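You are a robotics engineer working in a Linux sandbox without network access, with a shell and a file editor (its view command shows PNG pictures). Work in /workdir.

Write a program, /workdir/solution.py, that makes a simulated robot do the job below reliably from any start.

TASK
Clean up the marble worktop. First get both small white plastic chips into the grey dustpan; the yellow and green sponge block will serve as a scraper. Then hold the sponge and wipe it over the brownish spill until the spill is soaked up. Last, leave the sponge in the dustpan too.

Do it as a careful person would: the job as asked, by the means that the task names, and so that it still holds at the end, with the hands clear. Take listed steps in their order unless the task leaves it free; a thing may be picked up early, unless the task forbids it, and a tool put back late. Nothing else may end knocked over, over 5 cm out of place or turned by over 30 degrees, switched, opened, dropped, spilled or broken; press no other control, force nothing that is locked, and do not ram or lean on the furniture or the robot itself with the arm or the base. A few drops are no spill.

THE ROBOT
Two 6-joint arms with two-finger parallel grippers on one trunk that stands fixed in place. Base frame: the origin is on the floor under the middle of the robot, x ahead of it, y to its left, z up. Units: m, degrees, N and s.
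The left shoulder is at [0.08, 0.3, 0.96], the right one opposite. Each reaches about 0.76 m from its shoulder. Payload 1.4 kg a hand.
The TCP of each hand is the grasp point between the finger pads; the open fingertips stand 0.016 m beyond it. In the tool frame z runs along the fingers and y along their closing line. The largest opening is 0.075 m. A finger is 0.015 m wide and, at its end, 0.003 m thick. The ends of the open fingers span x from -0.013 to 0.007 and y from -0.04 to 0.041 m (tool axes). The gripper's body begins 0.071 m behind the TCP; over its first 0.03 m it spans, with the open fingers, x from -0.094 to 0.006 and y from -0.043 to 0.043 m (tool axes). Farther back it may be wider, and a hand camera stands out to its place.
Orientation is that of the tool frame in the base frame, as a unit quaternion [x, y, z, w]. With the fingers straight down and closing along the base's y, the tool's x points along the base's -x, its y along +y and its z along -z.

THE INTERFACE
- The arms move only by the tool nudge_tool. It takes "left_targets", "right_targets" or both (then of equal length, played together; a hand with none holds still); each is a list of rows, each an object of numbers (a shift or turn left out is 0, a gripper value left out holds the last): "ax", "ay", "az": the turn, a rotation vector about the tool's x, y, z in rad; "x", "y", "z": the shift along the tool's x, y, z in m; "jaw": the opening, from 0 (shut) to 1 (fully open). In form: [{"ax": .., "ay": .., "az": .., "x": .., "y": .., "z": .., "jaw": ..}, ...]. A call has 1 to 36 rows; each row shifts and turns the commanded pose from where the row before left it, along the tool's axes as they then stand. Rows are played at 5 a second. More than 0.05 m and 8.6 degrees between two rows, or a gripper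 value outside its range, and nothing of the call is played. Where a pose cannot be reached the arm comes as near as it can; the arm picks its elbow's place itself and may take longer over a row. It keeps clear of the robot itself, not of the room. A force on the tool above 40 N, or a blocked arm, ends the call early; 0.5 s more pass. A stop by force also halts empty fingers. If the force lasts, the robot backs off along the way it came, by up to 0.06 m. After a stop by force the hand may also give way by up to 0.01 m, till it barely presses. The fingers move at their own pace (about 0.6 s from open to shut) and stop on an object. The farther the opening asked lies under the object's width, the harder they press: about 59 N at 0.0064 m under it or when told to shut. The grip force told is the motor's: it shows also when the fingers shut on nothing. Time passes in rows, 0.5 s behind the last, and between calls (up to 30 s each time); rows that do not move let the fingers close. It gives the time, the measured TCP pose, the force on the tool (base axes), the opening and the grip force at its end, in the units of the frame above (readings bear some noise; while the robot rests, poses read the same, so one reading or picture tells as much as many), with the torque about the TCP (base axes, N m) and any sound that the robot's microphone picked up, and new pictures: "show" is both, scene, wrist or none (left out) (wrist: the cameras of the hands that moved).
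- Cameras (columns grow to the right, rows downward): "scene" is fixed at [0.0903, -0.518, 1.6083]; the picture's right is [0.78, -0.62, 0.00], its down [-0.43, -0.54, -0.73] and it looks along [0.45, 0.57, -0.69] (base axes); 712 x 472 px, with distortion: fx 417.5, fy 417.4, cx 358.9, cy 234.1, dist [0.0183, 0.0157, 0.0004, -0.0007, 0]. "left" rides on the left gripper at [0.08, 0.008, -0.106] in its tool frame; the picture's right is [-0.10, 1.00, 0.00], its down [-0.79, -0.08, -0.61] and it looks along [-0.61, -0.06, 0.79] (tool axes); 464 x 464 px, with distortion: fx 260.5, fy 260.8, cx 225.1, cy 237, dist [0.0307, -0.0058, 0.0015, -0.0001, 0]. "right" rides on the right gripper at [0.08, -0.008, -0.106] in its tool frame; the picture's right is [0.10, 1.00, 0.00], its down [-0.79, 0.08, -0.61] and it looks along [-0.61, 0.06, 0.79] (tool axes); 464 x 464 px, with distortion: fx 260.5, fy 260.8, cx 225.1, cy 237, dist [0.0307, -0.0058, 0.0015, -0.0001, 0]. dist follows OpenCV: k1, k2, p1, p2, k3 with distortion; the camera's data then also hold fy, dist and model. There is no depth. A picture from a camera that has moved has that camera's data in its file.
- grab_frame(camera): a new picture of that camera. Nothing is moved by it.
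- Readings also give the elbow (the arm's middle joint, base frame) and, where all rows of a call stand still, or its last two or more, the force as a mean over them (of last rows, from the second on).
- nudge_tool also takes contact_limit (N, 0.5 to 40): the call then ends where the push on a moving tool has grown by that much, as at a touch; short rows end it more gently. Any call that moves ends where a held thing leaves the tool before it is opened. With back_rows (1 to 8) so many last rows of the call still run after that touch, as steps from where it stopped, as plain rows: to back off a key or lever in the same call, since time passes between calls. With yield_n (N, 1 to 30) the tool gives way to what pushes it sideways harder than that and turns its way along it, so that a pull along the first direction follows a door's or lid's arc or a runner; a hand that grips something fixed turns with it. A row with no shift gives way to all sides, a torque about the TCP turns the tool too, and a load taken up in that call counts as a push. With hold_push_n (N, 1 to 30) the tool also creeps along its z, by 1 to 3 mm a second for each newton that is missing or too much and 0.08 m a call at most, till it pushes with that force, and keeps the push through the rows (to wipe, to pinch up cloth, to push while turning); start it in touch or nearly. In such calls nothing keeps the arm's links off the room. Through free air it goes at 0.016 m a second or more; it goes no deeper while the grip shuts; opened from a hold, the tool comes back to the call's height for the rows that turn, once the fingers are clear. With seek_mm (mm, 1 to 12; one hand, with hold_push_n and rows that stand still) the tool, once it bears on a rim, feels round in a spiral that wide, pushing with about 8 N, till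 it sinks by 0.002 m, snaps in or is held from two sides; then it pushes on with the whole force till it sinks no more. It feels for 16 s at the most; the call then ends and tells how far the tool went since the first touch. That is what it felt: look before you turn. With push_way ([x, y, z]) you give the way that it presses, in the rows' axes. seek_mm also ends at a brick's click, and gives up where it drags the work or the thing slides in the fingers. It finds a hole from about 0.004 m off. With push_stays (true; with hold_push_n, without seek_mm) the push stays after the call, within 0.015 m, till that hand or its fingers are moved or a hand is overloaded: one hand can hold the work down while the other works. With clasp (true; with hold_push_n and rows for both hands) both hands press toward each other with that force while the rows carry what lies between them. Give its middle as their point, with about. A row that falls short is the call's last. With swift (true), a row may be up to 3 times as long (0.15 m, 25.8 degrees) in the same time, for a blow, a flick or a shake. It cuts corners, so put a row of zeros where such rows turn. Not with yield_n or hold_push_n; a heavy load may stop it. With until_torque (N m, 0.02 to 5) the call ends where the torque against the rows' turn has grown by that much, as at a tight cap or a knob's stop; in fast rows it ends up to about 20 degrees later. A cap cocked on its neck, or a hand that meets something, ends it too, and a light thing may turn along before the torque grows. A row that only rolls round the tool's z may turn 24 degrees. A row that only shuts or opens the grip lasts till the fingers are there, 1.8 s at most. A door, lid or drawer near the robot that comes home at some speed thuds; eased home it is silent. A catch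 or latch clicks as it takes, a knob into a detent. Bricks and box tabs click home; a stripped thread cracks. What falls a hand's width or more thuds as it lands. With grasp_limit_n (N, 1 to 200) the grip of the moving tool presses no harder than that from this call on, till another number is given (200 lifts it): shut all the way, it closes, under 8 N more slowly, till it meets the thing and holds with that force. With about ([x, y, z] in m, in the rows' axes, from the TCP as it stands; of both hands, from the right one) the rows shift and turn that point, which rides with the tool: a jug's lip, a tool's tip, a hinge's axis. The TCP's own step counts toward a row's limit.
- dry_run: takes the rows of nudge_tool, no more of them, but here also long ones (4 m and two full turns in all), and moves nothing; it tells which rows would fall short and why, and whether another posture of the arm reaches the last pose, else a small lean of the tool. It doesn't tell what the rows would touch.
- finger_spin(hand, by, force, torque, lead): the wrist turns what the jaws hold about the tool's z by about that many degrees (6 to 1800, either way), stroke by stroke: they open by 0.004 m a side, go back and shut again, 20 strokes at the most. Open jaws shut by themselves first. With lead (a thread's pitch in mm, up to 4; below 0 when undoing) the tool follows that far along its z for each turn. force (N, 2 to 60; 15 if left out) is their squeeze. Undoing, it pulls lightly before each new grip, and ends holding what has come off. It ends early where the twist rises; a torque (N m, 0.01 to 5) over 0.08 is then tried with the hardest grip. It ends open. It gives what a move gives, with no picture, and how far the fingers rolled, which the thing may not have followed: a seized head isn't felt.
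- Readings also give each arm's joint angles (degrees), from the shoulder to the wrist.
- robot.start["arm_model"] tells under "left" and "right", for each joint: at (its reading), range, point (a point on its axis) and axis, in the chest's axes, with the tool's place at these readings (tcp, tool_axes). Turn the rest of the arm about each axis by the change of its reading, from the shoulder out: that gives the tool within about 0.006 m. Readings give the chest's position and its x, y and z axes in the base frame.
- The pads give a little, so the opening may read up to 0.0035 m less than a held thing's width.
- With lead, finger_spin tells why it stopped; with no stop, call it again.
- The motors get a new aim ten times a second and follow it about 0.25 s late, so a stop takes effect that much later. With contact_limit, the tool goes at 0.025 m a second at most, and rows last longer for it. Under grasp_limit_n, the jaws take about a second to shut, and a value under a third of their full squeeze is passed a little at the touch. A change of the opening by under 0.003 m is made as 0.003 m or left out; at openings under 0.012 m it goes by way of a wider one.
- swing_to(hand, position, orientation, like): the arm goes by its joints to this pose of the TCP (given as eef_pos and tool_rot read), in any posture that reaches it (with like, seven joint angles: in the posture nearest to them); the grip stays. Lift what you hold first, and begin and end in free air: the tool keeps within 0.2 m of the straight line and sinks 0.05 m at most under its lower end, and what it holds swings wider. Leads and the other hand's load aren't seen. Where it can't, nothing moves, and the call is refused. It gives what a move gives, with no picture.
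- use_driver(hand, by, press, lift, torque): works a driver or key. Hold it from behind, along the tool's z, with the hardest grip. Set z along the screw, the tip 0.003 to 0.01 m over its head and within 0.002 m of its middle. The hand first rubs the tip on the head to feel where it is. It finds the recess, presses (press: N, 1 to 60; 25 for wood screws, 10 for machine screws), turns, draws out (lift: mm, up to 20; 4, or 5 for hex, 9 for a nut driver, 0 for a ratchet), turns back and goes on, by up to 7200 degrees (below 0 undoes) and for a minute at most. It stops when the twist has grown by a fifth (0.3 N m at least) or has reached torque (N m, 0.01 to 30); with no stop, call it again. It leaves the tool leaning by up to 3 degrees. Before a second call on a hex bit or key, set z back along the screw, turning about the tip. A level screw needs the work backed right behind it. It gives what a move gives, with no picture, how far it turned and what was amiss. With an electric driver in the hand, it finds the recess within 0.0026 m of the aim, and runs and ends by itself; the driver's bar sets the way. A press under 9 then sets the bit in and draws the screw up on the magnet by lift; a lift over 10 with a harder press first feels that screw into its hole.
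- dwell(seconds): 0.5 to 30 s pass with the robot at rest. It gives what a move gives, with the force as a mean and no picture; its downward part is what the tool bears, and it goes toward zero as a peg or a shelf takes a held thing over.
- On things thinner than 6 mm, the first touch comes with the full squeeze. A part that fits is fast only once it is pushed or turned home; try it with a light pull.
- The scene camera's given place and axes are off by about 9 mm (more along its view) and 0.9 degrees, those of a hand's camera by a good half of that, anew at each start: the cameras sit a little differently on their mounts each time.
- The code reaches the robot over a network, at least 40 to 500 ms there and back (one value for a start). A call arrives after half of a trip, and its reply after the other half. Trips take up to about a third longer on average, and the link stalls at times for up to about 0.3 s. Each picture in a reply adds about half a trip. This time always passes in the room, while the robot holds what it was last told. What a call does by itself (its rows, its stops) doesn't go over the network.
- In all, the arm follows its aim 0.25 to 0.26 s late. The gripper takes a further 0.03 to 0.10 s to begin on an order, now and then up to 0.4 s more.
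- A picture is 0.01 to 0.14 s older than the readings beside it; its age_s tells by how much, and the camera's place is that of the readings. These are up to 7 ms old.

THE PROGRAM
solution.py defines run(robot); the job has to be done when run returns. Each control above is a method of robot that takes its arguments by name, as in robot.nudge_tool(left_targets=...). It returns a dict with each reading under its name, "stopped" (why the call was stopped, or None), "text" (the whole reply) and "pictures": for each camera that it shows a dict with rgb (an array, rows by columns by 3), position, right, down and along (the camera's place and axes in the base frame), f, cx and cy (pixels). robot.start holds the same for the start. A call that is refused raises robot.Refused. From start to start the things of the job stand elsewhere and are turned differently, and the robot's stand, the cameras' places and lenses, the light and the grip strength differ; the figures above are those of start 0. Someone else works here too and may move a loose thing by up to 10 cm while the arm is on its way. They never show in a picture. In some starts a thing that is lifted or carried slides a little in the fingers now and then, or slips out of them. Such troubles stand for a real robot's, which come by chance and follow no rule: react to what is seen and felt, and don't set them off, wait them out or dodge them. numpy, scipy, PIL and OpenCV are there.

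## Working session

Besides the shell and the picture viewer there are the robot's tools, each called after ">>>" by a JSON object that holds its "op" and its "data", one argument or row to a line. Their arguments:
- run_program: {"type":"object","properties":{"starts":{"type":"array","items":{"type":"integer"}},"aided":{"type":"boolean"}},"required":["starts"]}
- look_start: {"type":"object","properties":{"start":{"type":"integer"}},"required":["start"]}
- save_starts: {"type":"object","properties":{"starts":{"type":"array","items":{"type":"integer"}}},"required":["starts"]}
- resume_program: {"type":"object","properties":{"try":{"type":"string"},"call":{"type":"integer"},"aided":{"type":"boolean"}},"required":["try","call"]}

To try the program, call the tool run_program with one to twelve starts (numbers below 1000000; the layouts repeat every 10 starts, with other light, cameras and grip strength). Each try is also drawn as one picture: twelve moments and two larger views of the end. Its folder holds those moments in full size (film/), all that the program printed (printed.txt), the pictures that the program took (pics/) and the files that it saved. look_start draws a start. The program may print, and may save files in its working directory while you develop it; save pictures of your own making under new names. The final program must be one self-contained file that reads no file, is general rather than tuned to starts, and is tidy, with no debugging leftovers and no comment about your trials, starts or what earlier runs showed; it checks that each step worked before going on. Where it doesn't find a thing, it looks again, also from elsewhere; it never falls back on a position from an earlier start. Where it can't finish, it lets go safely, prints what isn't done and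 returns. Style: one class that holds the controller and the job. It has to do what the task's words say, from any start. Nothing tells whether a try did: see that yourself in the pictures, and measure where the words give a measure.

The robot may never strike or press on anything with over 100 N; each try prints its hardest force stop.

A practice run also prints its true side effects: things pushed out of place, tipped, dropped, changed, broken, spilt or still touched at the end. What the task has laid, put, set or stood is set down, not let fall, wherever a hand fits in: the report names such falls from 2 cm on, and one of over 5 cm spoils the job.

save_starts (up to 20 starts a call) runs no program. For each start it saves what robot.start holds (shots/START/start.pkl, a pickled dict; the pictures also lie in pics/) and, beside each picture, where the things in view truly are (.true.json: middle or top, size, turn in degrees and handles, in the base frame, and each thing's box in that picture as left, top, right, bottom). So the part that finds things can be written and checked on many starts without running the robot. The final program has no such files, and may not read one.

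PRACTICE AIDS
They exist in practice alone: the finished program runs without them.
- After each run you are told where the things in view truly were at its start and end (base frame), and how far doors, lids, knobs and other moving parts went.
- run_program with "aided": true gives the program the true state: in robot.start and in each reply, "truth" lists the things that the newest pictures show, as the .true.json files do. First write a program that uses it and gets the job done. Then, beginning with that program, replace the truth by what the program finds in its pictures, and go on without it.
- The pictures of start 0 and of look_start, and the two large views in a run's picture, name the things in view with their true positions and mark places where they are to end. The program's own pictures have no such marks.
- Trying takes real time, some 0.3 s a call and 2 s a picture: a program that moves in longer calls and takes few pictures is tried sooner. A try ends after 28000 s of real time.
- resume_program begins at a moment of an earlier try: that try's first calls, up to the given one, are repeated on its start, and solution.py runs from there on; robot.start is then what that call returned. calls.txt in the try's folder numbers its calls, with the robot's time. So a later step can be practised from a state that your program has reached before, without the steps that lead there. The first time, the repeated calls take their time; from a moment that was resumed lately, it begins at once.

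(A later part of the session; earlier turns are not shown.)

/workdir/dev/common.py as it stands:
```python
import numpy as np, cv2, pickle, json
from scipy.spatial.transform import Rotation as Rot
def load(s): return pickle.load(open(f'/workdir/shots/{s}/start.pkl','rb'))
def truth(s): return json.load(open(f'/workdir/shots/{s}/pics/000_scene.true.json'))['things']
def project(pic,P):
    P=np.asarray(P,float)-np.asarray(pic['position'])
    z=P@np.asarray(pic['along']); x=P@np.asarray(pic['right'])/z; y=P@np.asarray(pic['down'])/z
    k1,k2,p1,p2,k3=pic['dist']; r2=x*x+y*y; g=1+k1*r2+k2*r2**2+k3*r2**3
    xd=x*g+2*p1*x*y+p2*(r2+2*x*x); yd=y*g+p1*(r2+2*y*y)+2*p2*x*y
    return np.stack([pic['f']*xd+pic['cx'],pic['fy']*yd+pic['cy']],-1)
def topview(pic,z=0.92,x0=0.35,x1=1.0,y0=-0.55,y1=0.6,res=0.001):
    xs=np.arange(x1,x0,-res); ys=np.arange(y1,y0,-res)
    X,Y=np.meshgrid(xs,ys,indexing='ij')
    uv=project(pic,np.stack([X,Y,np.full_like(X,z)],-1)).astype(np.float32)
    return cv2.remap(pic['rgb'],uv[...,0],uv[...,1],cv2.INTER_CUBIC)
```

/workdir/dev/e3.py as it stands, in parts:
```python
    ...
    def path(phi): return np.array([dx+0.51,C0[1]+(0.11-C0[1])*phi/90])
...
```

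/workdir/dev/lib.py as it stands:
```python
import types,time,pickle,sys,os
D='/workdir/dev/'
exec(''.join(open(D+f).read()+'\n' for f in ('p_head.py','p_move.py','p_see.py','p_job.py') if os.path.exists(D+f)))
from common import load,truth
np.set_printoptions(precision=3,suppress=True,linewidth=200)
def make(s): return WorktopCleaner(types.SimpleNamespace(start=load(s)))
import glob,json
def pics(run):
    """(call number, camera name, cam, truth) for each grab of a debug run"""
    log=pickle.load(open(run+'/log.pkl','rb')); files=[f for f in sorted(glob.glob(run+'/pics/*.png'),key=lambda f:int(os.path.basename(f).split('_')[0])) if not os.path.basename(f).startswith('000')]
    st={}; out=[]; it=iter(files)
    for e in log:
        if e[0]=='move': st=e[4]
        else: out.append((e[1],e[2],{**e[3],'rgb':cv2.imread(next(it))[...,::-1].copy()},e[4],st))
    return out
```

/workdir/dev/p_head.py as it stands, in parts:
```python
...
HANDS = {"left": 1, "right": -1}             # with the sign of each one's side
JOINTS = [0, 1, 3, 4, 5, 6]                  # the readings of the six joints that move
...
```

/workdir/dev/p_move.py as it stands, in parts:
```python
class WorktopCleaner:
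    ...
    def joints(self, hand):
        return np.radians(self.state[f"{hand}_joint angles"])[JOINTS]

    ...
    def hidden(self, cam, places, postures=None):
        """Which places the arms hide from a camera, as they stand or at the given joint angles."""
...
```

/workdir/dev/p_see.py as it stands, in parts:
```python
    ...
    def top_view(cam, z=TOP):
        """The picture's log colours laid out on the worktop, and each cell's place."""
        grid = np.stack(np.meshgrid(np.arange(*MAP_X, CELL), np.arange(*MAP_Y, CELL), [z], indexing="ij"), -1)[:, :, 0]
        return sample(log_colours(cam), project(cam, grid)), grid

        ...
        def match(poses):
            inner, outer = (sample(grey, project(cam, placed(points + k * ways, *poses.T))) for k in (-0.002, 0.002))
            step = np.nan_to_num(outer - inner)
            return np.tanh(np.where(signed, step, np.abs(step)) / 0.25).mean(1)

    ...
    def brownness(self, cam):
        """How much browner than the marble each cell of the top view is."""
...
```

View /workdir/runs/010_start0/film.png

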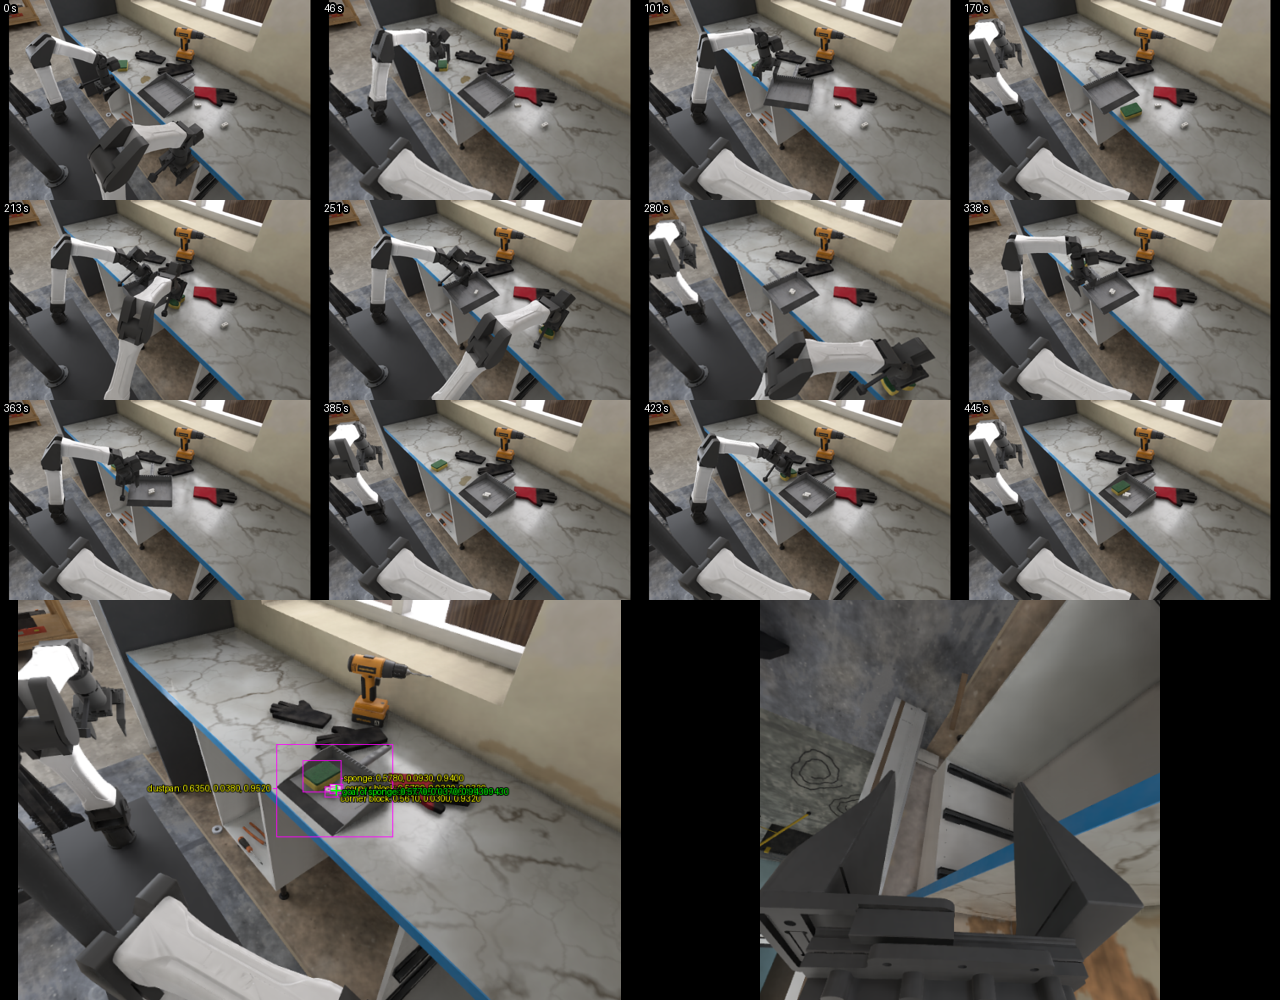

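```bash
cd /workdir; cat > dev/s.sh <<'E'
#!/bin/bash
# s.sh RUN FROM TO : compact log
awk -v a="$2" -v b="$3" '{ if (match($0,/\[[0-9]+[] ]/) && RSTART<8) n=substr($0,RSTART+1,RLENGTH-2)+0 } n>=a && n<=b' /workdir/runs/$1/printed.txt | grep -v "holds_sponge -> True" | sed -E 's/ rot \[[^]]*\]//; s/ True at//; s/  +/ /g; s/\[ /[/g; s/ \]/]/g; s/TRUE/T/' | cut -c1-150
E
chmod +x dev/s.sh; dev/s.sh 010_start8 128 300 | grep -v IOU | head -150
```

```text
[128] chips_in -> () 
[129] r [0.171 -0.529 1.024] err [5. -2. -1.] F [-0.7, 0.9, -1.3] w 0.075
[130 212s] take_sponge right (42)
 [131] r [0.509 -0.084 1.023] err [-0. -5. -2.] F [-8.8, -6.0, -4.5] w 0.075
 [132] r [0.512 -0.077 0.993] err [2. 2. 3.] F [0.9, 0.3, 2.0] w 0.075
 [133] sight_sponge -> {at=[0.52 -0.08 0.92], yaw=164.2, misfit=0.002071, standing=False, lean=[-0.001 -0.002], whole=True} 
 [134] r [0.508 -0.078 0.96] err [-0. -2. -11.] F [9.2, 6.9, 2.3] w 0.075
 [135] r [0.508 -0.077 0.967] err [-1. -1. -4.] F [1.4, 0.2, -1.2] w 0.075
 [136] r [0.509 -0.076 0.972] err [-0. 0. 1.] F [-3.6, -2.6, -2.6] w 0.075
 [137] sight_sponge -> {at=[0.522 -0.079 0.919], yaw=-15.52, misfit=0.007567, standing=False, lean=[-0.002 -0.029], whole=True} 
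 [138] r [0.511 -0.074 0.952] err [1. 2. 10.] F [-1.7, -2.4, 0.1] w 0.075
 [139] r [0.511 -0.075 0.946] err [1. 1. 4.] F [-1.3, -0.5, 1.8] w 0.075
 [140] jaws -> 0.0347 
 [141] r [0.51 -0.076 0.976] err [-2. -1. -6.] F [-4.4, -3.5, -1.7] w 0.0378
 T sponge [0.516, -0.076, 0.963] 0.982
[143] find_pan -> [0.515 0.103 88.75] 
[143] chips_in -> ([0.548 -0.18 0.92], [0.624 -0.139 0.92]) 
[143 232s] scrape_once
 [143] plan_stroke -> (0.6207, <(25, 3)>) 
 [143 232s] hold_pan
 [144] jaws -> 0.0071 
 [145] l [0.505 0.172 1.03] err [-2. -2. 5.] F [-8.4, 3.0, -4.5] w 0.0071
 [146] l [0.509 0.171 0.948] err [2. -2. 0.] F [3.6, -2.1, 2.7] w 0.0071
 [148] r [0.634 -0.209 0.986] err [-1. 1. 1.] F [-8.3, -0.6, -2.2] w 0.0312
 [149] r [0.635 -0.209 0.985] err [1. 1. 2.] F [0.8, 0.8, 1.8] w 0.0312
 T sponge [0.642, -0.203, 0.97] 0.99
 [151] r [0.639 -0.209 0.953] err [4. 1. -2.] F [10.5, 2.1, 5.5] w 0.0313
 [152] r [0.637 -0.209 0.952] err [2. 1. -2.] F [9.0, 1.9, 1.7] w 0.0313
 T dustpa [0.514, 0.168, 0.952] -93.0 0 [0.92, 0.984] C=[0.511 0.107 0.952]
 T sponge [0.634, -0.187, 0.938] 0.957
 [154] r [0.627 -0.19 0.952] err [2. -6. -2.] F [-2.0, -2.5, -0.3] w 0.0313
 T sponge [0.616, -0.141, 0.939] 0.958
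 [156] r [0.61 -0.144 0.953] err [-2. -1. -1.] F [3.6, -0.3, 0.5] w 0.0313
 T sponge [0.596, -0.082, 0.939] 0.959
 [158] r [0.59 -0.087 0.954] err [1. 1. 0.] F [5.3, 1.8, 1.2] w 0.0313
 T sponge [0.566, -0.028, 0.939] 0.958
 [160] r [0.559 -0.033 0.954] err [-3. -0. 0.] F [-1.4, -1.8, -1.7] w 0.0313
 T dustpa [0.515, 0.168, 0.952] -93.0 0 [0.92, 0.984] C=[0.512 0.107 0.952]
 T sponge [0.573, -0.042, 0.939] 0.959
 [162] r [0.568 -0.049 0.954] err [-3. 3. 4.] F [3.6, 2.4, 2.0] w 0.0313
 T sponge [0.535, 0.057, 0.944] 0.964
 [164] r [0.528 0.052 0.96] err [2. -1. 7.] F [-10.6, -9.7, -3.5] w 0.0312
 [165] r [0.527 0.042 0.975] err [-4. 3. -8.] F [-8.0, -7.4, -3.1] w 0.0312
 T sponge [0.531, 0.05, 0.958] 0.979
 [166 267s] lookout right <(12, 3)>
 [167] r [0.505 -0.45 0.98] err [2. -3. -4.] F [8.7, -1.7, 2.1] w 0.0312
 [168] r [0.503 -0.447 0.98] err [-0. -0. -0.] F [7.2, -2.1, 1.6] w 0.0312
 T sponge [0.508, -0.447, 0.965] 0.985
 [170] l [0.514 0.169 1.001] err [-6. 1. -24.] F [-5.5, 0.9, -2.4] w 0.0071
 [171] l [0.168 0.529 1.03] err [2. 3. 5.] F [2.5, 3.0, 2.8] w 0.0071
 [172] jaws -> 0.0749 
 T sponge [0.508, -0.447, 0.965] 0.984
 [173] find_pan -> [0.516 0.103 88.75] 
 [173] chips_in -> ([0.525 -0.138 0.92], [0.548 -0.18 0.92]) 
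[173 282s] scrape_once
 [173] plan_stroke -> (2.375, <(25, 3)>) 
 [173 282s] hold_pan
 [174] jaws -> 0.0082 
 [175] l [0.502 0.174 1.026] err [-5. 1. 1.] F [-8.6, 2.6, -4.1] w 0.0082
 [176] l [0.511 0.173 0.955] err [4. -1. 6.] F [-1.4, 0.2, 2.9] w 0.0082
 [178] r [0.522 -0.246 0.988] err [-0. 1. 4.] F [-6.5, -2.3, -2.9] w 0.0312
 [179] r [0.522 -0.246 0.985] err [0. 1. 3.] F [-5.6, -1.6, -1.2] w 0.0312
 T sponge [0.528, -0.246, 0.971] 0.99
 [181] r [0.521 -0.248 0.957] err [-1. -1. 3.] F [0.5, -0.5, 1.9] w 0.0312
 T sponge [0.532, -0.225, 0.939] 0.959
 [183] r [0.526 -0.223 0.952] err [-0. -4. -2.] F [-5.5, -2.4, -0.9] w 0.0312
 T corner [0.546, -0.172, 0.928] 6.0 0 [0.92, 0.936]
 T sponge [0.534, -0.21, 0.94] 0.959
 [185] r [0.528 -0.209 0.953] err [-1. 1. -2.] F [-1.6, -1.5, 0.0] w 0.0312
 T corner [0.527, -0.099, 0.928] 72.0 0 [0.92, 0.936]
 T dustpa [0.515, 0.167, 0.952] -93.0 0 [0.92, 0.984] C=[0.512 0.106 0.952]
 T corner [0.559, -0.115, 0.928] 2.0 0 [0.92, 0.936]
 T sponge [0.546, -0.151, 0.941] 0.961
 [187] r [0.54 -0.151 0.955] err [0. -1. 0.] F [-6.4, -3.9, -2.0] w 0.0312
 T corner [0.534, -0.04, 0.928] 78.0 0 [0.92, 0.936]
 T corner [0.567, -0.052, 0.928] 8.0 0 [0.92, 0.936]
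 T sponge [0.557, -0.089, 0.94] 0.96
 [189] r [0.551 -0.09 0.955] err [1. 1. 0.] F [0.5, -1.6, 0.5] w 0.0312
 T corner [0.533, -0.022, 0.928] 87.0 0 [0.92, 0.936]
 T corner [0.562, -0.016, 0.931] 22.0 32 [0.92, 0.942]
 T sponge [0.564, -0.048, 0.949] 0.97
 [191] r [0.558 -0.048 0.961] err [5. -16. 7.] F [-5.1, -6.7, -0.1] w 0.0312
 T corner [0.533, -0.022, 0.928] 88.0 1 [0.92, 0.936]
 T corner [0.561, -0.01, 0.931] 12.0 52 [0.92, 0.942]
 T sponge [0.571, -0.036, 0.948] 0.969
 [193] r [0.565 -0.037 0.959] err [8. 16. 8.] F [7.3, 3.4, 6.0] w 0.0313
 T corner [0.528, -0.023, 0.928] 87.0 0 [0.92, 0.936]
 T corner [0.559, -0.064, 0.928] -47.0 90 [0.92, 0.936]
 T sponge [0.539, 0.055, 0.943] 0.963
 [195] r [0.532 0.052 0.956] err [-5. -1. 3.] F [-7.4, -9.1, 0.3] w 0.0313
 [196] r [0.529 0.045 0.968] err [-11. 7. -15.] F [1.1, 2.5, 0.3] w 0.0312
 [197] r [0.538 0.038 0.966] err [-1. -1. -16.] F [4.1, 4.6, -0.5] w 0.0312
 T sponge [0.543, 0.044, 0.949] 0.969
 [198 316s] lookout right <(12, 3)>
 [199] r [0.528 0.028 0.987] err [2. -1. 2.] F [8.1, 7.4, 3.7] w 0.0312
 [200] r [0.502 -0.447 0.985] err [-1. 0. 1.] F [6.3, -1.7, 2.4] w 0.0312
 [201] r [0.503 -0.448 0.983] err [-1. -1. 3.] F [2.4, 0.2, 1.7] w 0.0312
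 T sponge [0.508, -0.449, 0.969] 0.989
 [203] l False at [0.516 0.171 0.997] err [-7. 2. -28.] F [-7.4, 1.8, -3.6] w 0.0082
 [204] l [0.516 0.171 1.024] err [-0. 1. -1.] F [-7.5, 1.8, -3.7] w 0.0082
 [205] l [0.171 0.53 1.027] err [5. 4. 2.] F [2.6, 2.9, 2.7] w 0.0082
 [206] jaws -> 0.0746 
 T sponge [0.508, -0.449, 0.968] 0.988
 [207] find_pan -> [0.516 0.103 88.75] 
 [207] chips_in -> ([0.53 -0.027 0.92], [0.564 -0.07 0.92]) 
[207 334s] scrape_once
 [207] plan_stroke -> (2.154, <(25, 3)>) 
 [207 334s] hold_pan
 [208] jaws -> 0.0076 
 [209] l [0.506 0.175 1.026] err [-2. 2. 1.] F [-7.2, 2.1, -3.3] w 0.0076
 [210] l [0.511 0.173 0.95] err [3. 0. 2.] F [3.5, -1.3, 2.2] w 0.0076
 [212] r [0.561 -0.143 0.986] err [-2. -1. 2.] F [-6.6, -3.7, -1.8] w 0.0312
 [213] r [0.563 -0.142 0.983] err [0. 0. 0.] F [-10.0, -4.5, -4.7] w 0.0312
 T sponge [0.57, -0.14, 0.969] 0.989
 [215] r [0.563 -0.142 0.959] err [0. -0. 5.] F [-1.3, -0.5, 2.0] w 0.0312
 [216] r [0.563 -0.142 0.955] err [0. -0. 0.] F [0.6, -0.1, 2.2] w 0.0312
 T dustpa [0.515, 0.168, 0.952] -92.0 0 [0.92, 0.984] C=[0.513 0.107 0.952]
 T sponge [0.566, -0.114, 0.939] 0.958
 [218] r [0.559 -0.116 0.952] err [2. -2. -2.] F [1.4, -1.0, 0.8] w 0.0313
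 T corner [0.553, -0.045, 0.928] -48.0 90 [0.92, 0.936]
 T sponge [0.555, -0.089, 0.939] 0.959
 [220] r [0.548 -0.091 0.953] err [-1. 1. -1.] F [-7.8, -5.2, -2.7] w 0.0312
 T corner [0.528, -0.022, 0.928] 88.0 0 [0.92, 0.936]
 T corner [0.553, -0.014, 0.928] -2.0 90 [0.92, 0.936]
 T sponge [0.563, -0.053, 0.944] 0.967
 [222] r [0.556 -0.05 0.956] err [3. -18. 2.] F [-10.1, -8.9, -1.1] w 0.0312
 T corner [0.554, -0.007, 0.929] 2.0 83 [0.92, 0.938]
 T sponge [0.57, -0.045, 0.941] 0.964
 [224] r [0.563 -0.044 0.952] err [6. 10. 2.] F [5.8, 2.7, 5.2] w 0.0313
 T corner [0.526, 0.103, 0.932] 13.0 1 [0.924, 0.94]
 T sponge [0.535, 0.066, 0.943] 0.963
 [226] r [0.528 0.061 0.959] err [-9. 8. 6.] F [-7.9, -8.5, -2.7] w 0.0313
 [227] r [0.534 0.043 0.976] err [-6. 4. -6.] F [-11.5, -8.6, -4.1] w 0.0312
 T sponge [0.539, 0.05, 0.961] 0.98
 [228 366s] lookout right <(12, 3)>
 [229] r [0.508 -0.446 0.981] err [4. 1. -3.] F [7.3, -1.6, 1.6] w 0.0312
 [230] r [0.503 -0.447 0.979] err [-0. -0. -1.] F [9.1, -1.8, 1.2] w 0.0312
 T sponge [0.509, -0.448, 0.965] 0.984
 [232] l False at [0.516 0.171 1.] err [-8. 2. -25.] F [-3.8, 1.8, -3.6] w 0.0076
 [233] l [0.516 0.172 1.025] err [0. 0. -0.] F [-6.3, 1.9, -3.7] w 0.0076
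 [234] l [0.168 0.528 1.027] err [2. 1. 2.] F [1.9, 2.9, 1.8] w 0.0076
 [235] jaws -> 0.075 
 T corner [0.538, -0.044, 0.928] 90.0 0 [0.92, 0.936]
 T corner [0.525, 0.103, 0.932] 13.0 1 [0.924, 0.94]
 [236] find_pan -> [0.516 0.103 88.75] 
 [236] chips_in -> ([0.533 0.096 0.92], [0.541 -0.048 0.92]) 
[236 382s] scrape_once
 [236] plan_stroke -> (0.791, <(25, 3)>) 
 [236 382s] hold_pan
 [237] jaws -> 0.0082 
```

```bash
cd /workdir; dev/s.sh 010_start8 237 300 | grep -v "IOU\|T sponge" | head -75; echo; dev/s.sh 010_start6 15 28
```

```text
 [237] jaws -> 0.0082 
 [238] l [0.503 0.176 1.026] err [-4. 3. 1.] F [-2.5, 1.3, -1.7] w 0.0082
 [239] l [0.514 0.171 0.953] err [6. -3. 5.] F [-4.3, 2.2, 0.1] w 0.0082
 [241] r [0.51 -0.118 0.989] err [-5. -3. 5.] F [2.5, 0.1, 0.8] w 0.0312
 [242] r [0.515 -0.115 0.981] err [0. -0. -1.] F [-7.5, -6.0, -3.7] w 0.0312
 [244] r [0.517 -0.114 0.96] err [2. 1. 6.] F [1.5, 0.3, 2.7] w 0.0312
 [245] r [0.515 -0.114 0.952] err [-0. 1. -3.] F [-4.5, -5.2, -1.2] w 0.0313
 [247] r [0.519 -0.088 0.953] err [-1. -1. -2.] F [-8.5, -7.0, -3.0] w 0.0312
 T corner [0.543, -0.024, 0.928] 110.0 1 [0.92, 0.936]
 [249] r [0.543 -0.054 0.96] err [5. -22. 5.] F [-5.3, -6.1, 0.2] w 0.0296
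 T corner [0.545, -0.024, 0.928] 119.0 0 [0.92, 0.936]
 [251] r [0.553 -0.049 0.956] err [11. 4. 6.] F [5.2, 0.7, 5.4] w 0.0298
 T corner [0.541, -0.023, 0.928] 125.0 0 [0.92, 0.936]
 T corner [0.521, 0.114, 0.932] 25.0 1 [0.924, 0.94]
 [253] r [0.507 0.068 0.958] err [-15. 14. 6.] F [-8.1, -8.6, -1.8] w 0.0298
 [254] r [0.518 0.044 0.971] err [-7. 5. -11.] F [-6.9, -5.7, -2.5] w 0.0298
 [255] r [0.524 0.038 0.985] err [-0. -0. 2.] F [4.9, 4.7, 2.6] w 0.0298
 [256 414s] lookout right <(12, 3)>
 [257] r [0.503 -0.448 0.98] err [-1. -1. -4.] F [6.3, -1.7, 2.0] w 0.0298
 [258] r [0.503 -0.446 0.98] err [-0. 1. -0.] F [6.3, -2.2, 1.0] w 0.0298
 [260] l False at [0.519 0.169 0.997] err [-6. 2. -28.] F [-5.4, 1.5, -3.7] w 0.0082
 [261] l [0.518 0.169 1.025] err [-1. -0. -0.] F [-8.2, 3.1, -5.2] w 0.0082
 [262] l [0.172 0.53 1.028] err [6. 3. 2.] F [-0.5, 1.1, 0.2] w 0.0082
 [263] jaws -> 0.075 
 T corner [0.544, -0.035, 0.928] 124.0 0 [0.92, 0.936]
 [264] find_pan -> [0.516 0.103 88.75] 
 [264] chips_in -> ([0.548 -0.039 0.92], [0.527 0.107 0.92]) 
[264 430s] scrape_once
 [264] plan_stroke -> (0.6531, <(25, 3)>) 
 [264 430s] hold_pan
 [265] jaws -> 0.0077 
 [266] l [0.501 0.172 1.028] err [-7. -2. 3.] F [-4.6, 1.8, -2.0] w 0.0077
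 [267] l [0.51 0.171 0.956] err [3. -3. 8.] F [4.6, -0.7, 2.8] w 0.0077
 [269] r [0.533 -0.112 0.991] err [-1. -2. 7.] F [-6.2, -4.5, -3.0] w 0.0298
 [270] r [0.534 -0.11 0.982] err [-0. -0. -1.] F [-3.6, -3.2, -1.2] w 0.0298
 [272] r [0.534 -0.109 0.96] err [0. 0. 6.] F [0.8, 0.3, 1.4] w 0.0298
 [273] r [0.533 -0.11 0.953] err [-1. -1. -1.] F [0.5, -0.5, 2.0] w 0.0298
 [275] r [0.535 -0.082 0.953] err [1. -1. -2.] F [-7.2, -6.0, -2.8] w 0.0298
 T corner [0.527, 0.002, 0.93] 177.0 10 [0.92, 0.939]
 [277] r [0.538 -0.035 0.954] err [0. -3. -0.] F [-8.0, -6.7, -1.9] w 0.0298
 [279] r [0.543 -0.041 0.951] err [1. 12. 1.] F [6.2, 5.1, 3.3] w 0.0298
 T corner [0.515, 0.081, 0.932] 180.0 1 [0.924, 0.94]
 [281] r [0.526 0.045 0.959] err [4. -9. 6.] F [-5.8, -6.0, -0.6] w 0.0298
 [282] r [0.52 0.041 0.973] err [-4. 2. -9.] F [-9.8, -7.3, -4.6] w 0.0298
 [283] r [0.523 0.04 0.969] err [-2. 1. -14.] F [7.0, 6.3, 2.6] w 0.0298
 [284 461s] lookout right <(12, 3)>
 [285] r [0.523 0.04 0.994] err [1. 0. 10.] F [-0.3, -0.1, 1.1] w 0.0298
 [286] r [0.501 -0.447 0.98] err [-2. -0. -4.] F [8.3, -2.3, 2.0] w 0.0298
 [287] r [0.504 -0.448 0.98] err [0. -1. -0.] F [4.4, -0.8, 0.8] w 0.0298
 [289] l False at [0.516 0.17 0.998] err [-7. 3. -27.] F [-3.6, 1.2, -2.6] w 0.0077
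 [290] l [0.515 0.17 1.025] err [-0. -0. -0.] F [-6.2, 1.6, -3.1] w 0.0077
 [291] l [0.169 0.529 1.026] err [3. 2. 1.] F [1.7, 0.6, -0.8] w 0.0077
 [292] jaws -> 0.0745 
 T corner [0.513, 0.082, 0.932] 179.0 1 [0.924, 0.94]
 [293] find_pan -> [0.516 0.103 88.75] 
 [293] chips_in -> ([0.527 0.107 0.92], [0.519 0.074 0.92]) 
[293] handover_spot -> [0.505 -0.07 -15.] 
[293 478s] place_sponge right 0.505 -0.07 -15
 [294] r [0.491 -0.069 0.99] err [-3. -2. 6.] F [-0.3, -1.4, 0.3] w 0.0298
 [295] r [0.494 -0.068 0.977] err [0. -1. -1.] F [-6.9, -6.0, -3.1] w 0.0298
 [297] r [0.493 -0.066 0.961] err [0. 0. 0.] F [0.8, 0.1, 1.5] w 0.0298
 [298] r [0.496 -0.067 0.951] err [2. -0. 4.] F [-3.2, -1.7, -0.4] w 0.0298
 [298 486s] let_go right
 [299] jaws -> 0.075 
 [300] r [0.494 -0.067 0.991] err [-2. -1. -4.] F [-1.2, -1.9, -0.3] w 0.075

 [15] jaws -> 0.0153 
 [17] jaws -> 0.075 
[19] r [0.166 -0.527 1.026] err [-0. -0. 1.] F [1.2, -3.8, 3.1] w 0.075
[19 28s] align_scene_camera left
 [20] sponge_in -> {at=[0.58 0.434 0.92], yaw=129.7, misfit=0.003872, standing=False, lean=[0. 0.], whole=True} 
 [21] l [0.565 0.436 1.026] err [-3. 4. 0.] F [-10.3, -2.1, -4.5] w 0.0745
 [22] l [0.57 0.433 0.99] err [2. 2. -0.] F [-3.5, 0.1, -0.9] w 0.0745
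 [23] sight_sponge -> {at=[0.579 0.404 0.931], yaw=133.7, misfit=0.003124, standing=False, lean=[0.025 0.048], whole=True} 
 [24] l [0.571 0.433 1.028] err [1. 0. 3.] F [-6.8, -1.7, -2.5] w 0.0745
 [25] l [0.543 0.404 1.025] err [2. -3. -0.] F [-8.0, -4.0, -3.8] w 0.0745
 [26] l [0.569 0.412 0.988] err [-1. -1. -2.] F [1.4, 0.8, 1.3] w 0.0745
 [27] sight_sponge -> {at=[0.576 0.408 0.929], yaw=134.1, misfit=0.002101, standing=False, lean=[-0.065 0.006], whole=True} 
 !! 28 None ['left hand out of reach, approached as far as the arm can: row 2 (row 2: joint 4 at its end (1 is at the shoulder); short by 0.005 m and 
 [28] l False at [0.585 0.418 1.013] err [45. 12. -12.] F [-6.7, -3.2, -2.9] w 0.0745
 !! 29 None ['left hand out of reach, approached as far as the arm can: row 1 (row 1: joint 4 at its end (1 is at the shoulder); short by 0.009 m and 
```

```bash
cd /workdir; dev/s.sh 010_start0 135 200 | grep -v "IOU\| l \[\|jaws" | head -85
```

```text
 T sponge [0.506, -0.079, 0.962] 0.98
[136] chips_in -> ([0.649 -0.3 0.92], [0.648 -0.131 0.92]) 
[136 189s] scrape_once
 [136] plan_stroke -> (1.237, <(25, 3)>) 
 [136 189s] hold_pan
 [141] r [0.647 -0.207 0.99] err [-1. -1. 5.] F [-6.3, -0.7, -2.4] w 0.0304
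 [142] r [0.647 -0.207 0.982] err [-0. -1. -1.] F [2.4, -0.8, 2.8] w 0.0304
 T sponge [0.654, -0.203, 0.964] 0.984
 [144] r [0.649 -0.205 0.955] err [2. 1. 0.] F [10.9, 1.2, 3.7] w 0.0304
 T dustpa [0.52, 0.167, 0.952] -92.0 0 [0.92, 0.984] C=[0.518 0.106 0.952]
 T sponge [0.65, -0.185, 0.938] 0.957
 [146] r [0.643 -0.186 0.954] err [5. -6. -1.] F [1.8, -1.1, 0.4] w 0.0304
 T corner [0.622, -0.089, 0.928] 164.0 0 [0.92, 0.936]
 T sponge [0.631, -0.137, 0.939] 0.957
 [148] r [0.625 -0.139 0.956] err [-1. 2. 0.] F [11.4, 2.9, 3.5] w 0.0304
 T corner [0.593, -0.053, 0.928] -154.0 0 [0.92, 0.936]
 T sponge [0.609, -0.087, 0.938] 0.957
 [150] r [0.602 -0.089 0.955] err [2. -1. -0.] F [8.9, 2.0, 3.6] w 0.0304
 T corner [0.567, 0.01, 0.931] -157.0 81 [0.921, 0.942]
 T sponge [0.575, -0.027, 0.939] 0.958
 [152] r [0.567 -0.029 0.956] err [-2. 4. 0.] F [6.0, 2.4, 1.2] w 0.0304
 T sponge [0.579, -0.039, 0.938] 0.957
 [154] r [0.574 -0.044 0.954] err [-4. 8. 3.] F [6.6, 4.5, 3.3] w 0.0304
 T corner [0.543, 0.082, 0.932] -150.0 90 [0.924, 0.94]
 T sponge [0.549, 0.044, 0.945] 0.965
 [156] r [0.54 0.043 0.961] err [6. -10. 8.] F [-9.7, -9.9, -1.3] w 0.0304
 [157] r [0.533 0.042 0.976] err [-6. 2. -8.] F [-11.0, -8.4, -4.2] w 0.0304
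 T sponge [0.54, 0.046, 0.958] 0.979
 [158 217s] lookout right <(12, 3)>
 [159] r [0.5 -0.522 0.975] err [1. 3. -11.] F [6.3, -3.2, 2.1] w 0.0304
 [160] r [0.499 -0.525 0.979] err [-0. 1. -1.] F [8.9, -3.8, 1.4] w 0.0304
 T sponge [0.505, -0.526, 0.961] 0.981
 [162] l False at [0.521 0.175 0.998] err [-8. 2. -27.] F [-5.6, 1.8, -2.9] w 0.0082
 T corner [0.537, 0.085, 0.932] -149.0 90 [0.924, 0.94]
 [166] find_pan -> [0.519 0.109 88.25] 
 [166] chips_in -> ([0.649 -0.3 0.92], [0.539 0.087 0.92]) 
[166 232s] scrape_once
 [166] plan_stroke -> (1.024, <(25, 3)>) 
 [166 232s] hold_pan
 [171] r [0.643 -0.373 0.997] err [-4. -1. 11.] F [-13.4, 3.0, -4.6] w 0.0304
 [172] r [0.647 -0.373 0.983] err [-0. -1. -0.] F [5.8, -1.1, 1.8] w 0.0304
 T sponge [0.654, -0.371, 0.964] 0.984
 [174] r [0.651 -0.372 0.955] err [4. -0. -0.] F [3.8, -1.5, 3.8] w 0.0304
 [175] r [0.649 -0.372 0.955] err [2. -0. -1.] F [-5.3, 0.3, -2.0] w 0.0304
 T dustpa [0.52, 0.168, 0.952] -91.0 0 [0.92, 0.984] C=[0.519 0.107 0.952]
 T sponge [0.652, -0.349, 0.938] 0.957
 [177] r [0.645 -0.349 0.955] err [3. -4. 0.] F [9.9, -2.3, 3.1] w 0.0304
 T corner [0.642, -0.289, 0.928] -174.0 0 [0.92, 0.936]
 T sponge [0.646, -0.328, 0.938] 0.957
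 [179] r [0.639 -0.328 0.955] err [-0. -1. 0.] F [8.5, -1.7, 3.1] w 0.0304
 T corner [0.628, -0.221, 0.928] -167.0 0 [0.92, 0.936]
 T sponge [0.633, -0.258, 0.938] 0.957
 [181] r [0.626 -0.259 0.955] err [-2. 1. -1.] F [8.0, -1.2, 3.2] w 0.0304
 T corner [0.619, -0.168, 0.928] -163.0 0 [0.92, 0.936]
 T sponge [0.623, -0.206, 0.939] 0.958
 [183] r [0.616 -0.206 0.956] err [-1. 2. 1.] F [12.0, 1.0, 3.4] w 0.0304
 T corner [0.604, -0.105, 0.928] -158.0 0 [0.92, 0.936]
 T sponge [0.607, -0.142, 0.939] 0.958
 [185] r [0.6 -0.143 0.955] err [-1. -1. -0.] F [-1.5, -1.1, -0.3] w 0.0304
 T corner [0.585, -0.049, 0.928] -152.0 0 [0.92, 0.936]
 T sponge [0.59, -0.087, 0.943] 0.963
 [187] r [0.583 -0.089 0.96] err [-4. 3. 5.] F [-6.4, -2.9, -1.7] w 0.0304
 T corner [0.572, -0.007, 0.929] -157.0 81 [0.92, 0.939]
 T sponge [0.577, -0.031, 0.951] 0.97
 [189] r [0.569 -0.032 0.966] err [4. -5. 10.] F [-10.4, -6.0, -2.0] w 0.0304
 T corner [0.573, -0.009, 0.931] -157.0 61 [0.92, 0.942]
 T sponge [0.587, -0.039, 0.945] 0.964
 [191] r [0.579 -0.041 0.96] err [6. 7. 8.] F [1.1, 0.8, 2.7] w 0.0304
 T corner [0.526, 0.107, 0.932] -151.0 90 [0.924, 0.94]
 T corner [0.534, 0.093, 0.932] -151.0 1 [0.924, 0.94]
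 T sponge [0.541, 0.056, 0.943] 0.963
 [193] r [0.532 0.056 0.956] err [2. -2. 3.] F [-6.7, -6.6, 0.1] w 0.0304
 [194] r [0.523 0.049 0.962] err [-12. 4. -21.] F [-9.5, -7.1, -3.8] w 0.0304
 [195] r [0.535 0.044 0.974] err [-1. -1. -9.] F [3.5, 2.9, 0.2] w 0.0304
 T sponge [0.54, 0.049, 0.956] 0.976
 [196 267s] lookout right <(12, 3)>
 [197] r [0.499 -0.527 0.982] err [-1. -2. -3.] F [8.1, -4.3, 2.5] w 0.0304
 [198] r [0.499 -0.526 0.981] err [-0. -1. 1.] F [4.6, -3.2, 0.8] w 0.0304
 T sponge [0.505, -0.528, 0.961] 0.981
 [200] l False at [0.523 0.176 0.998] err [-6. 2. -27.] F [-7.1, 1.6, -3.4] w 0.007
```

```bash
cd /workdir; cat > dev/a4.py <<'E'
import sys; sys.path.insert(0,'/workdir/dev')
from lib import *
rows=[]
for run in sys.argv[1:]:
    P=[p for p in pics('/workdir/runs/'+run) if p[1]=='scene']
    txt=open('/workdir/runs/'+run+'/printed.txt').read()
    import re
    ns=[int(n) for n in re.findall(r'\[(\d+)\] spill_in',txt)]
    j=make(0); ims=[]
    sel=[p for p in P if p[0] in ns]
    for n,name,cam,tr,st in [P[0]]+sel[:3]+[sel[-1]]*(3-len(sel[:3])):
        v,g=j.top_view(cam); im=np.nan_to_num(np.exp(v)-8)[50:170,320:470][::-1,::-1]
        t,_=j.brownness(cam); t=np.clip(t[50:170,320:470][::-1,::-1]*600,0,255)
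        ims.append(np.vstack([cv2.resize(np.clip(im,0,255),None,fx=2,fy=2),cv2.resize(np.dstack([t]*3),None,fx=2,fy=2)]))
    rows.append(np.hstack(ims))
cv2.imwrite('/tmp/v.png',np.vstack(rows).astype(np.uint8)[...,::-1])
E
rm -f /tmp/v.png; python3 dev/a4.py 010_start0 010_start8
```

```text
(no output)
```

View /tmp/v.png

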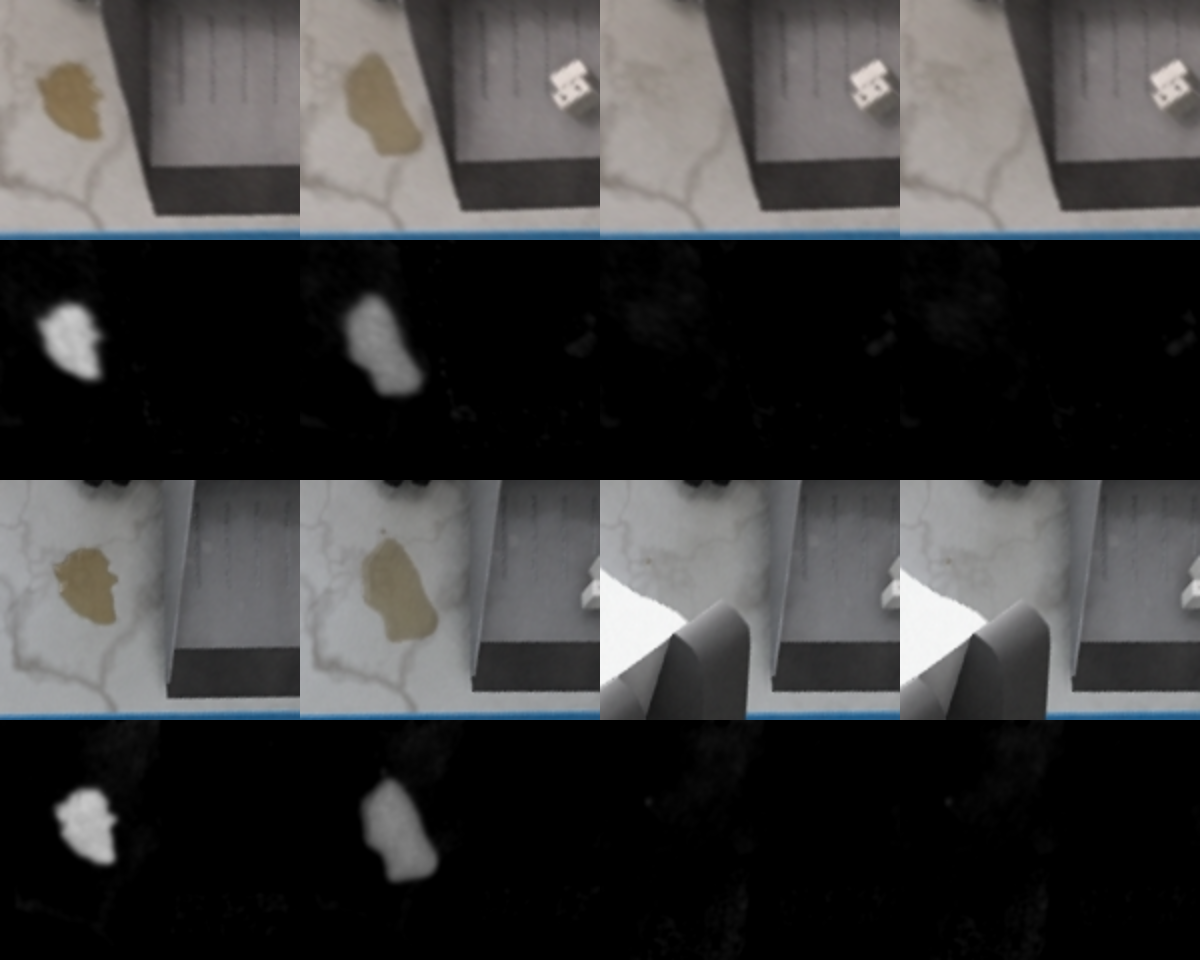

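```bash
cd /workdir; cat > dev/a5.py <<'E'
import sys; sys.path.insert(0,'/workdir/dev')
from lib import *
run=sys.argv[1]; lo,hi,n=map(int,sys.argv[2:5])
P=[p for p in pics('/workdir/runs/'+run) if p[1]=='scene' and lo<=p[0]<=hi]
P=[P[i] for i in np.linspace(0,len(P)-1,n).astype(int)]
j=make(0); ims=[]
for k,name,cam,tr,st in P:
    v,g=j.top_view(cam); im=np.nan_to_num(np.exp(v)-8)[50:180,320:470][::-1,::-1]
    im=cv2.resize(np.clip(im,0,255),None,fx=1.6,fy=1.6).astype(np.uint8).copy()
    cv2.putText(im,f"{k} {st.get('time',0):.0f}s",(3,14),0,0.5,(255,255,0)); ims.append(im)
cv2.imwrite('/tmp/v.png',np.vstack([np.hstack(ims[i:i+6]) for i in range(0,n,6)])[...,::-1])
E
rm -f /tmp/v.png; python3 dev/a5.py 010_start0 0 95 18
```

```text
(no output)
```

View /tmp/v.png

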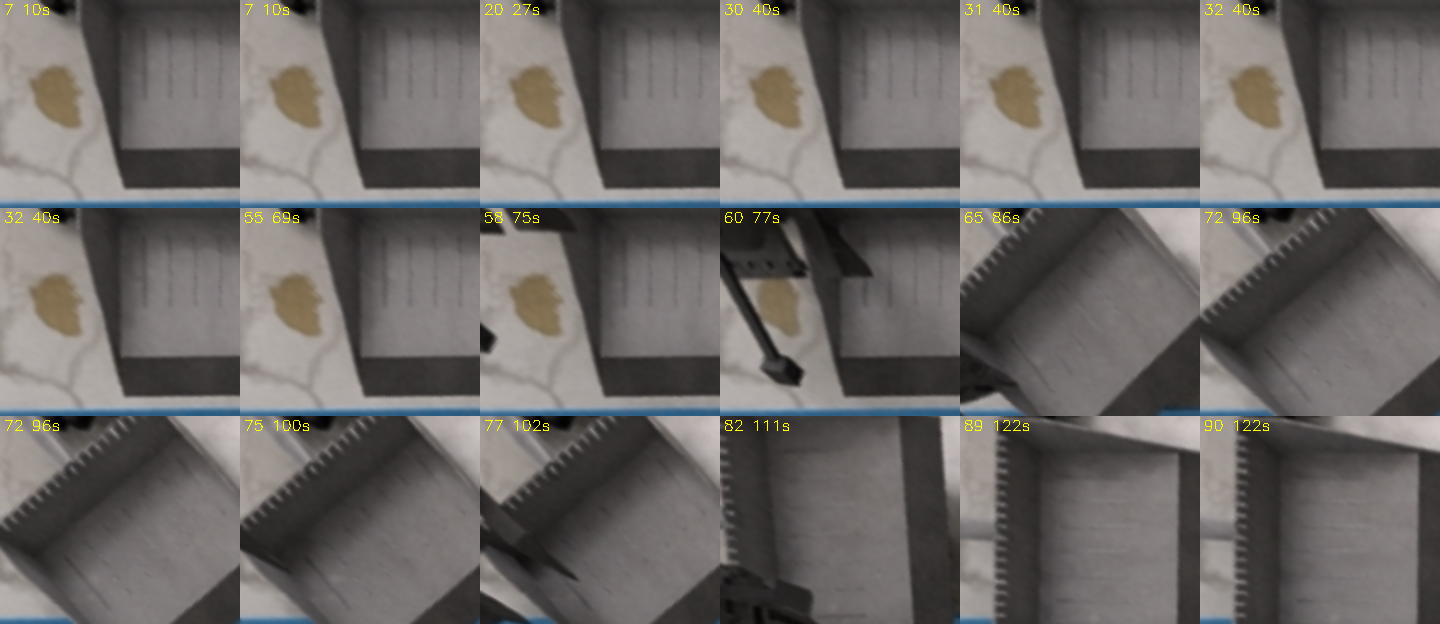

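```bash
cd /workdir; rm -f /tmp/v.png; python3 - <<'E'
import sys; sys.path.insert(0,'/workdir/dev')
from lib import *
j=make(0); ims=[]
P=[p for p in pics('/workdir/runs/010_start8') if p[1]=='scene']
P=[p for p in P if not j.hidden(p[2],np.array([.57,.24,.92]),{h:np.radians(p[4][h+'_joint angles'])[JOINTS] for h in HANDS})]
print([p[0] for p in P])
P=[P[i] for i in np.linspace(0,len(P)-1,min(24,len(P))).astype(int)]
for k,name,cam,tr,st in P:
    v,g=j.top_view(cam); im=np.nan_to_num(np.exp(v)-8)[50:180,320:470][::-1,::-1]
    im=cv2.resize(np.clip(im,0,255),None,fx=1.6,fy=1.6).astype(np.uint8).copy()
    cv2.putText(im,f"{k} {st.get('time',0):.0f}s",(3,14),0,0.5,(255,0,0)); ims.append(im)
ims+=[ims[0]*0]*(-len(ims)%6)
cv2.imwrite('/tmp/v.png',np.vstack([np.hstack(ims[i:i+6]) for i in range(0,len(ims),6)])[...,::-1])
E
```

```text
[7, 20, 26, 27, 28, 49, 52, 54, 59, 66, 69, 72, 75, 77, 82, 89, 90, 111, 117, 118, 119, 120, 130, 143, 154, 156, 158, 160, 162, 164, 173, 183, 185, 187, 189, 191, 193, 195, 207, 218, 220, 222, 224, 226, 236, 247, 249, 251, 253, 264, 275, 277, 279, 281, 293, 330, 332, 334, 339, 346, 349, 351, 356, 362, 363, 364, 387]
```

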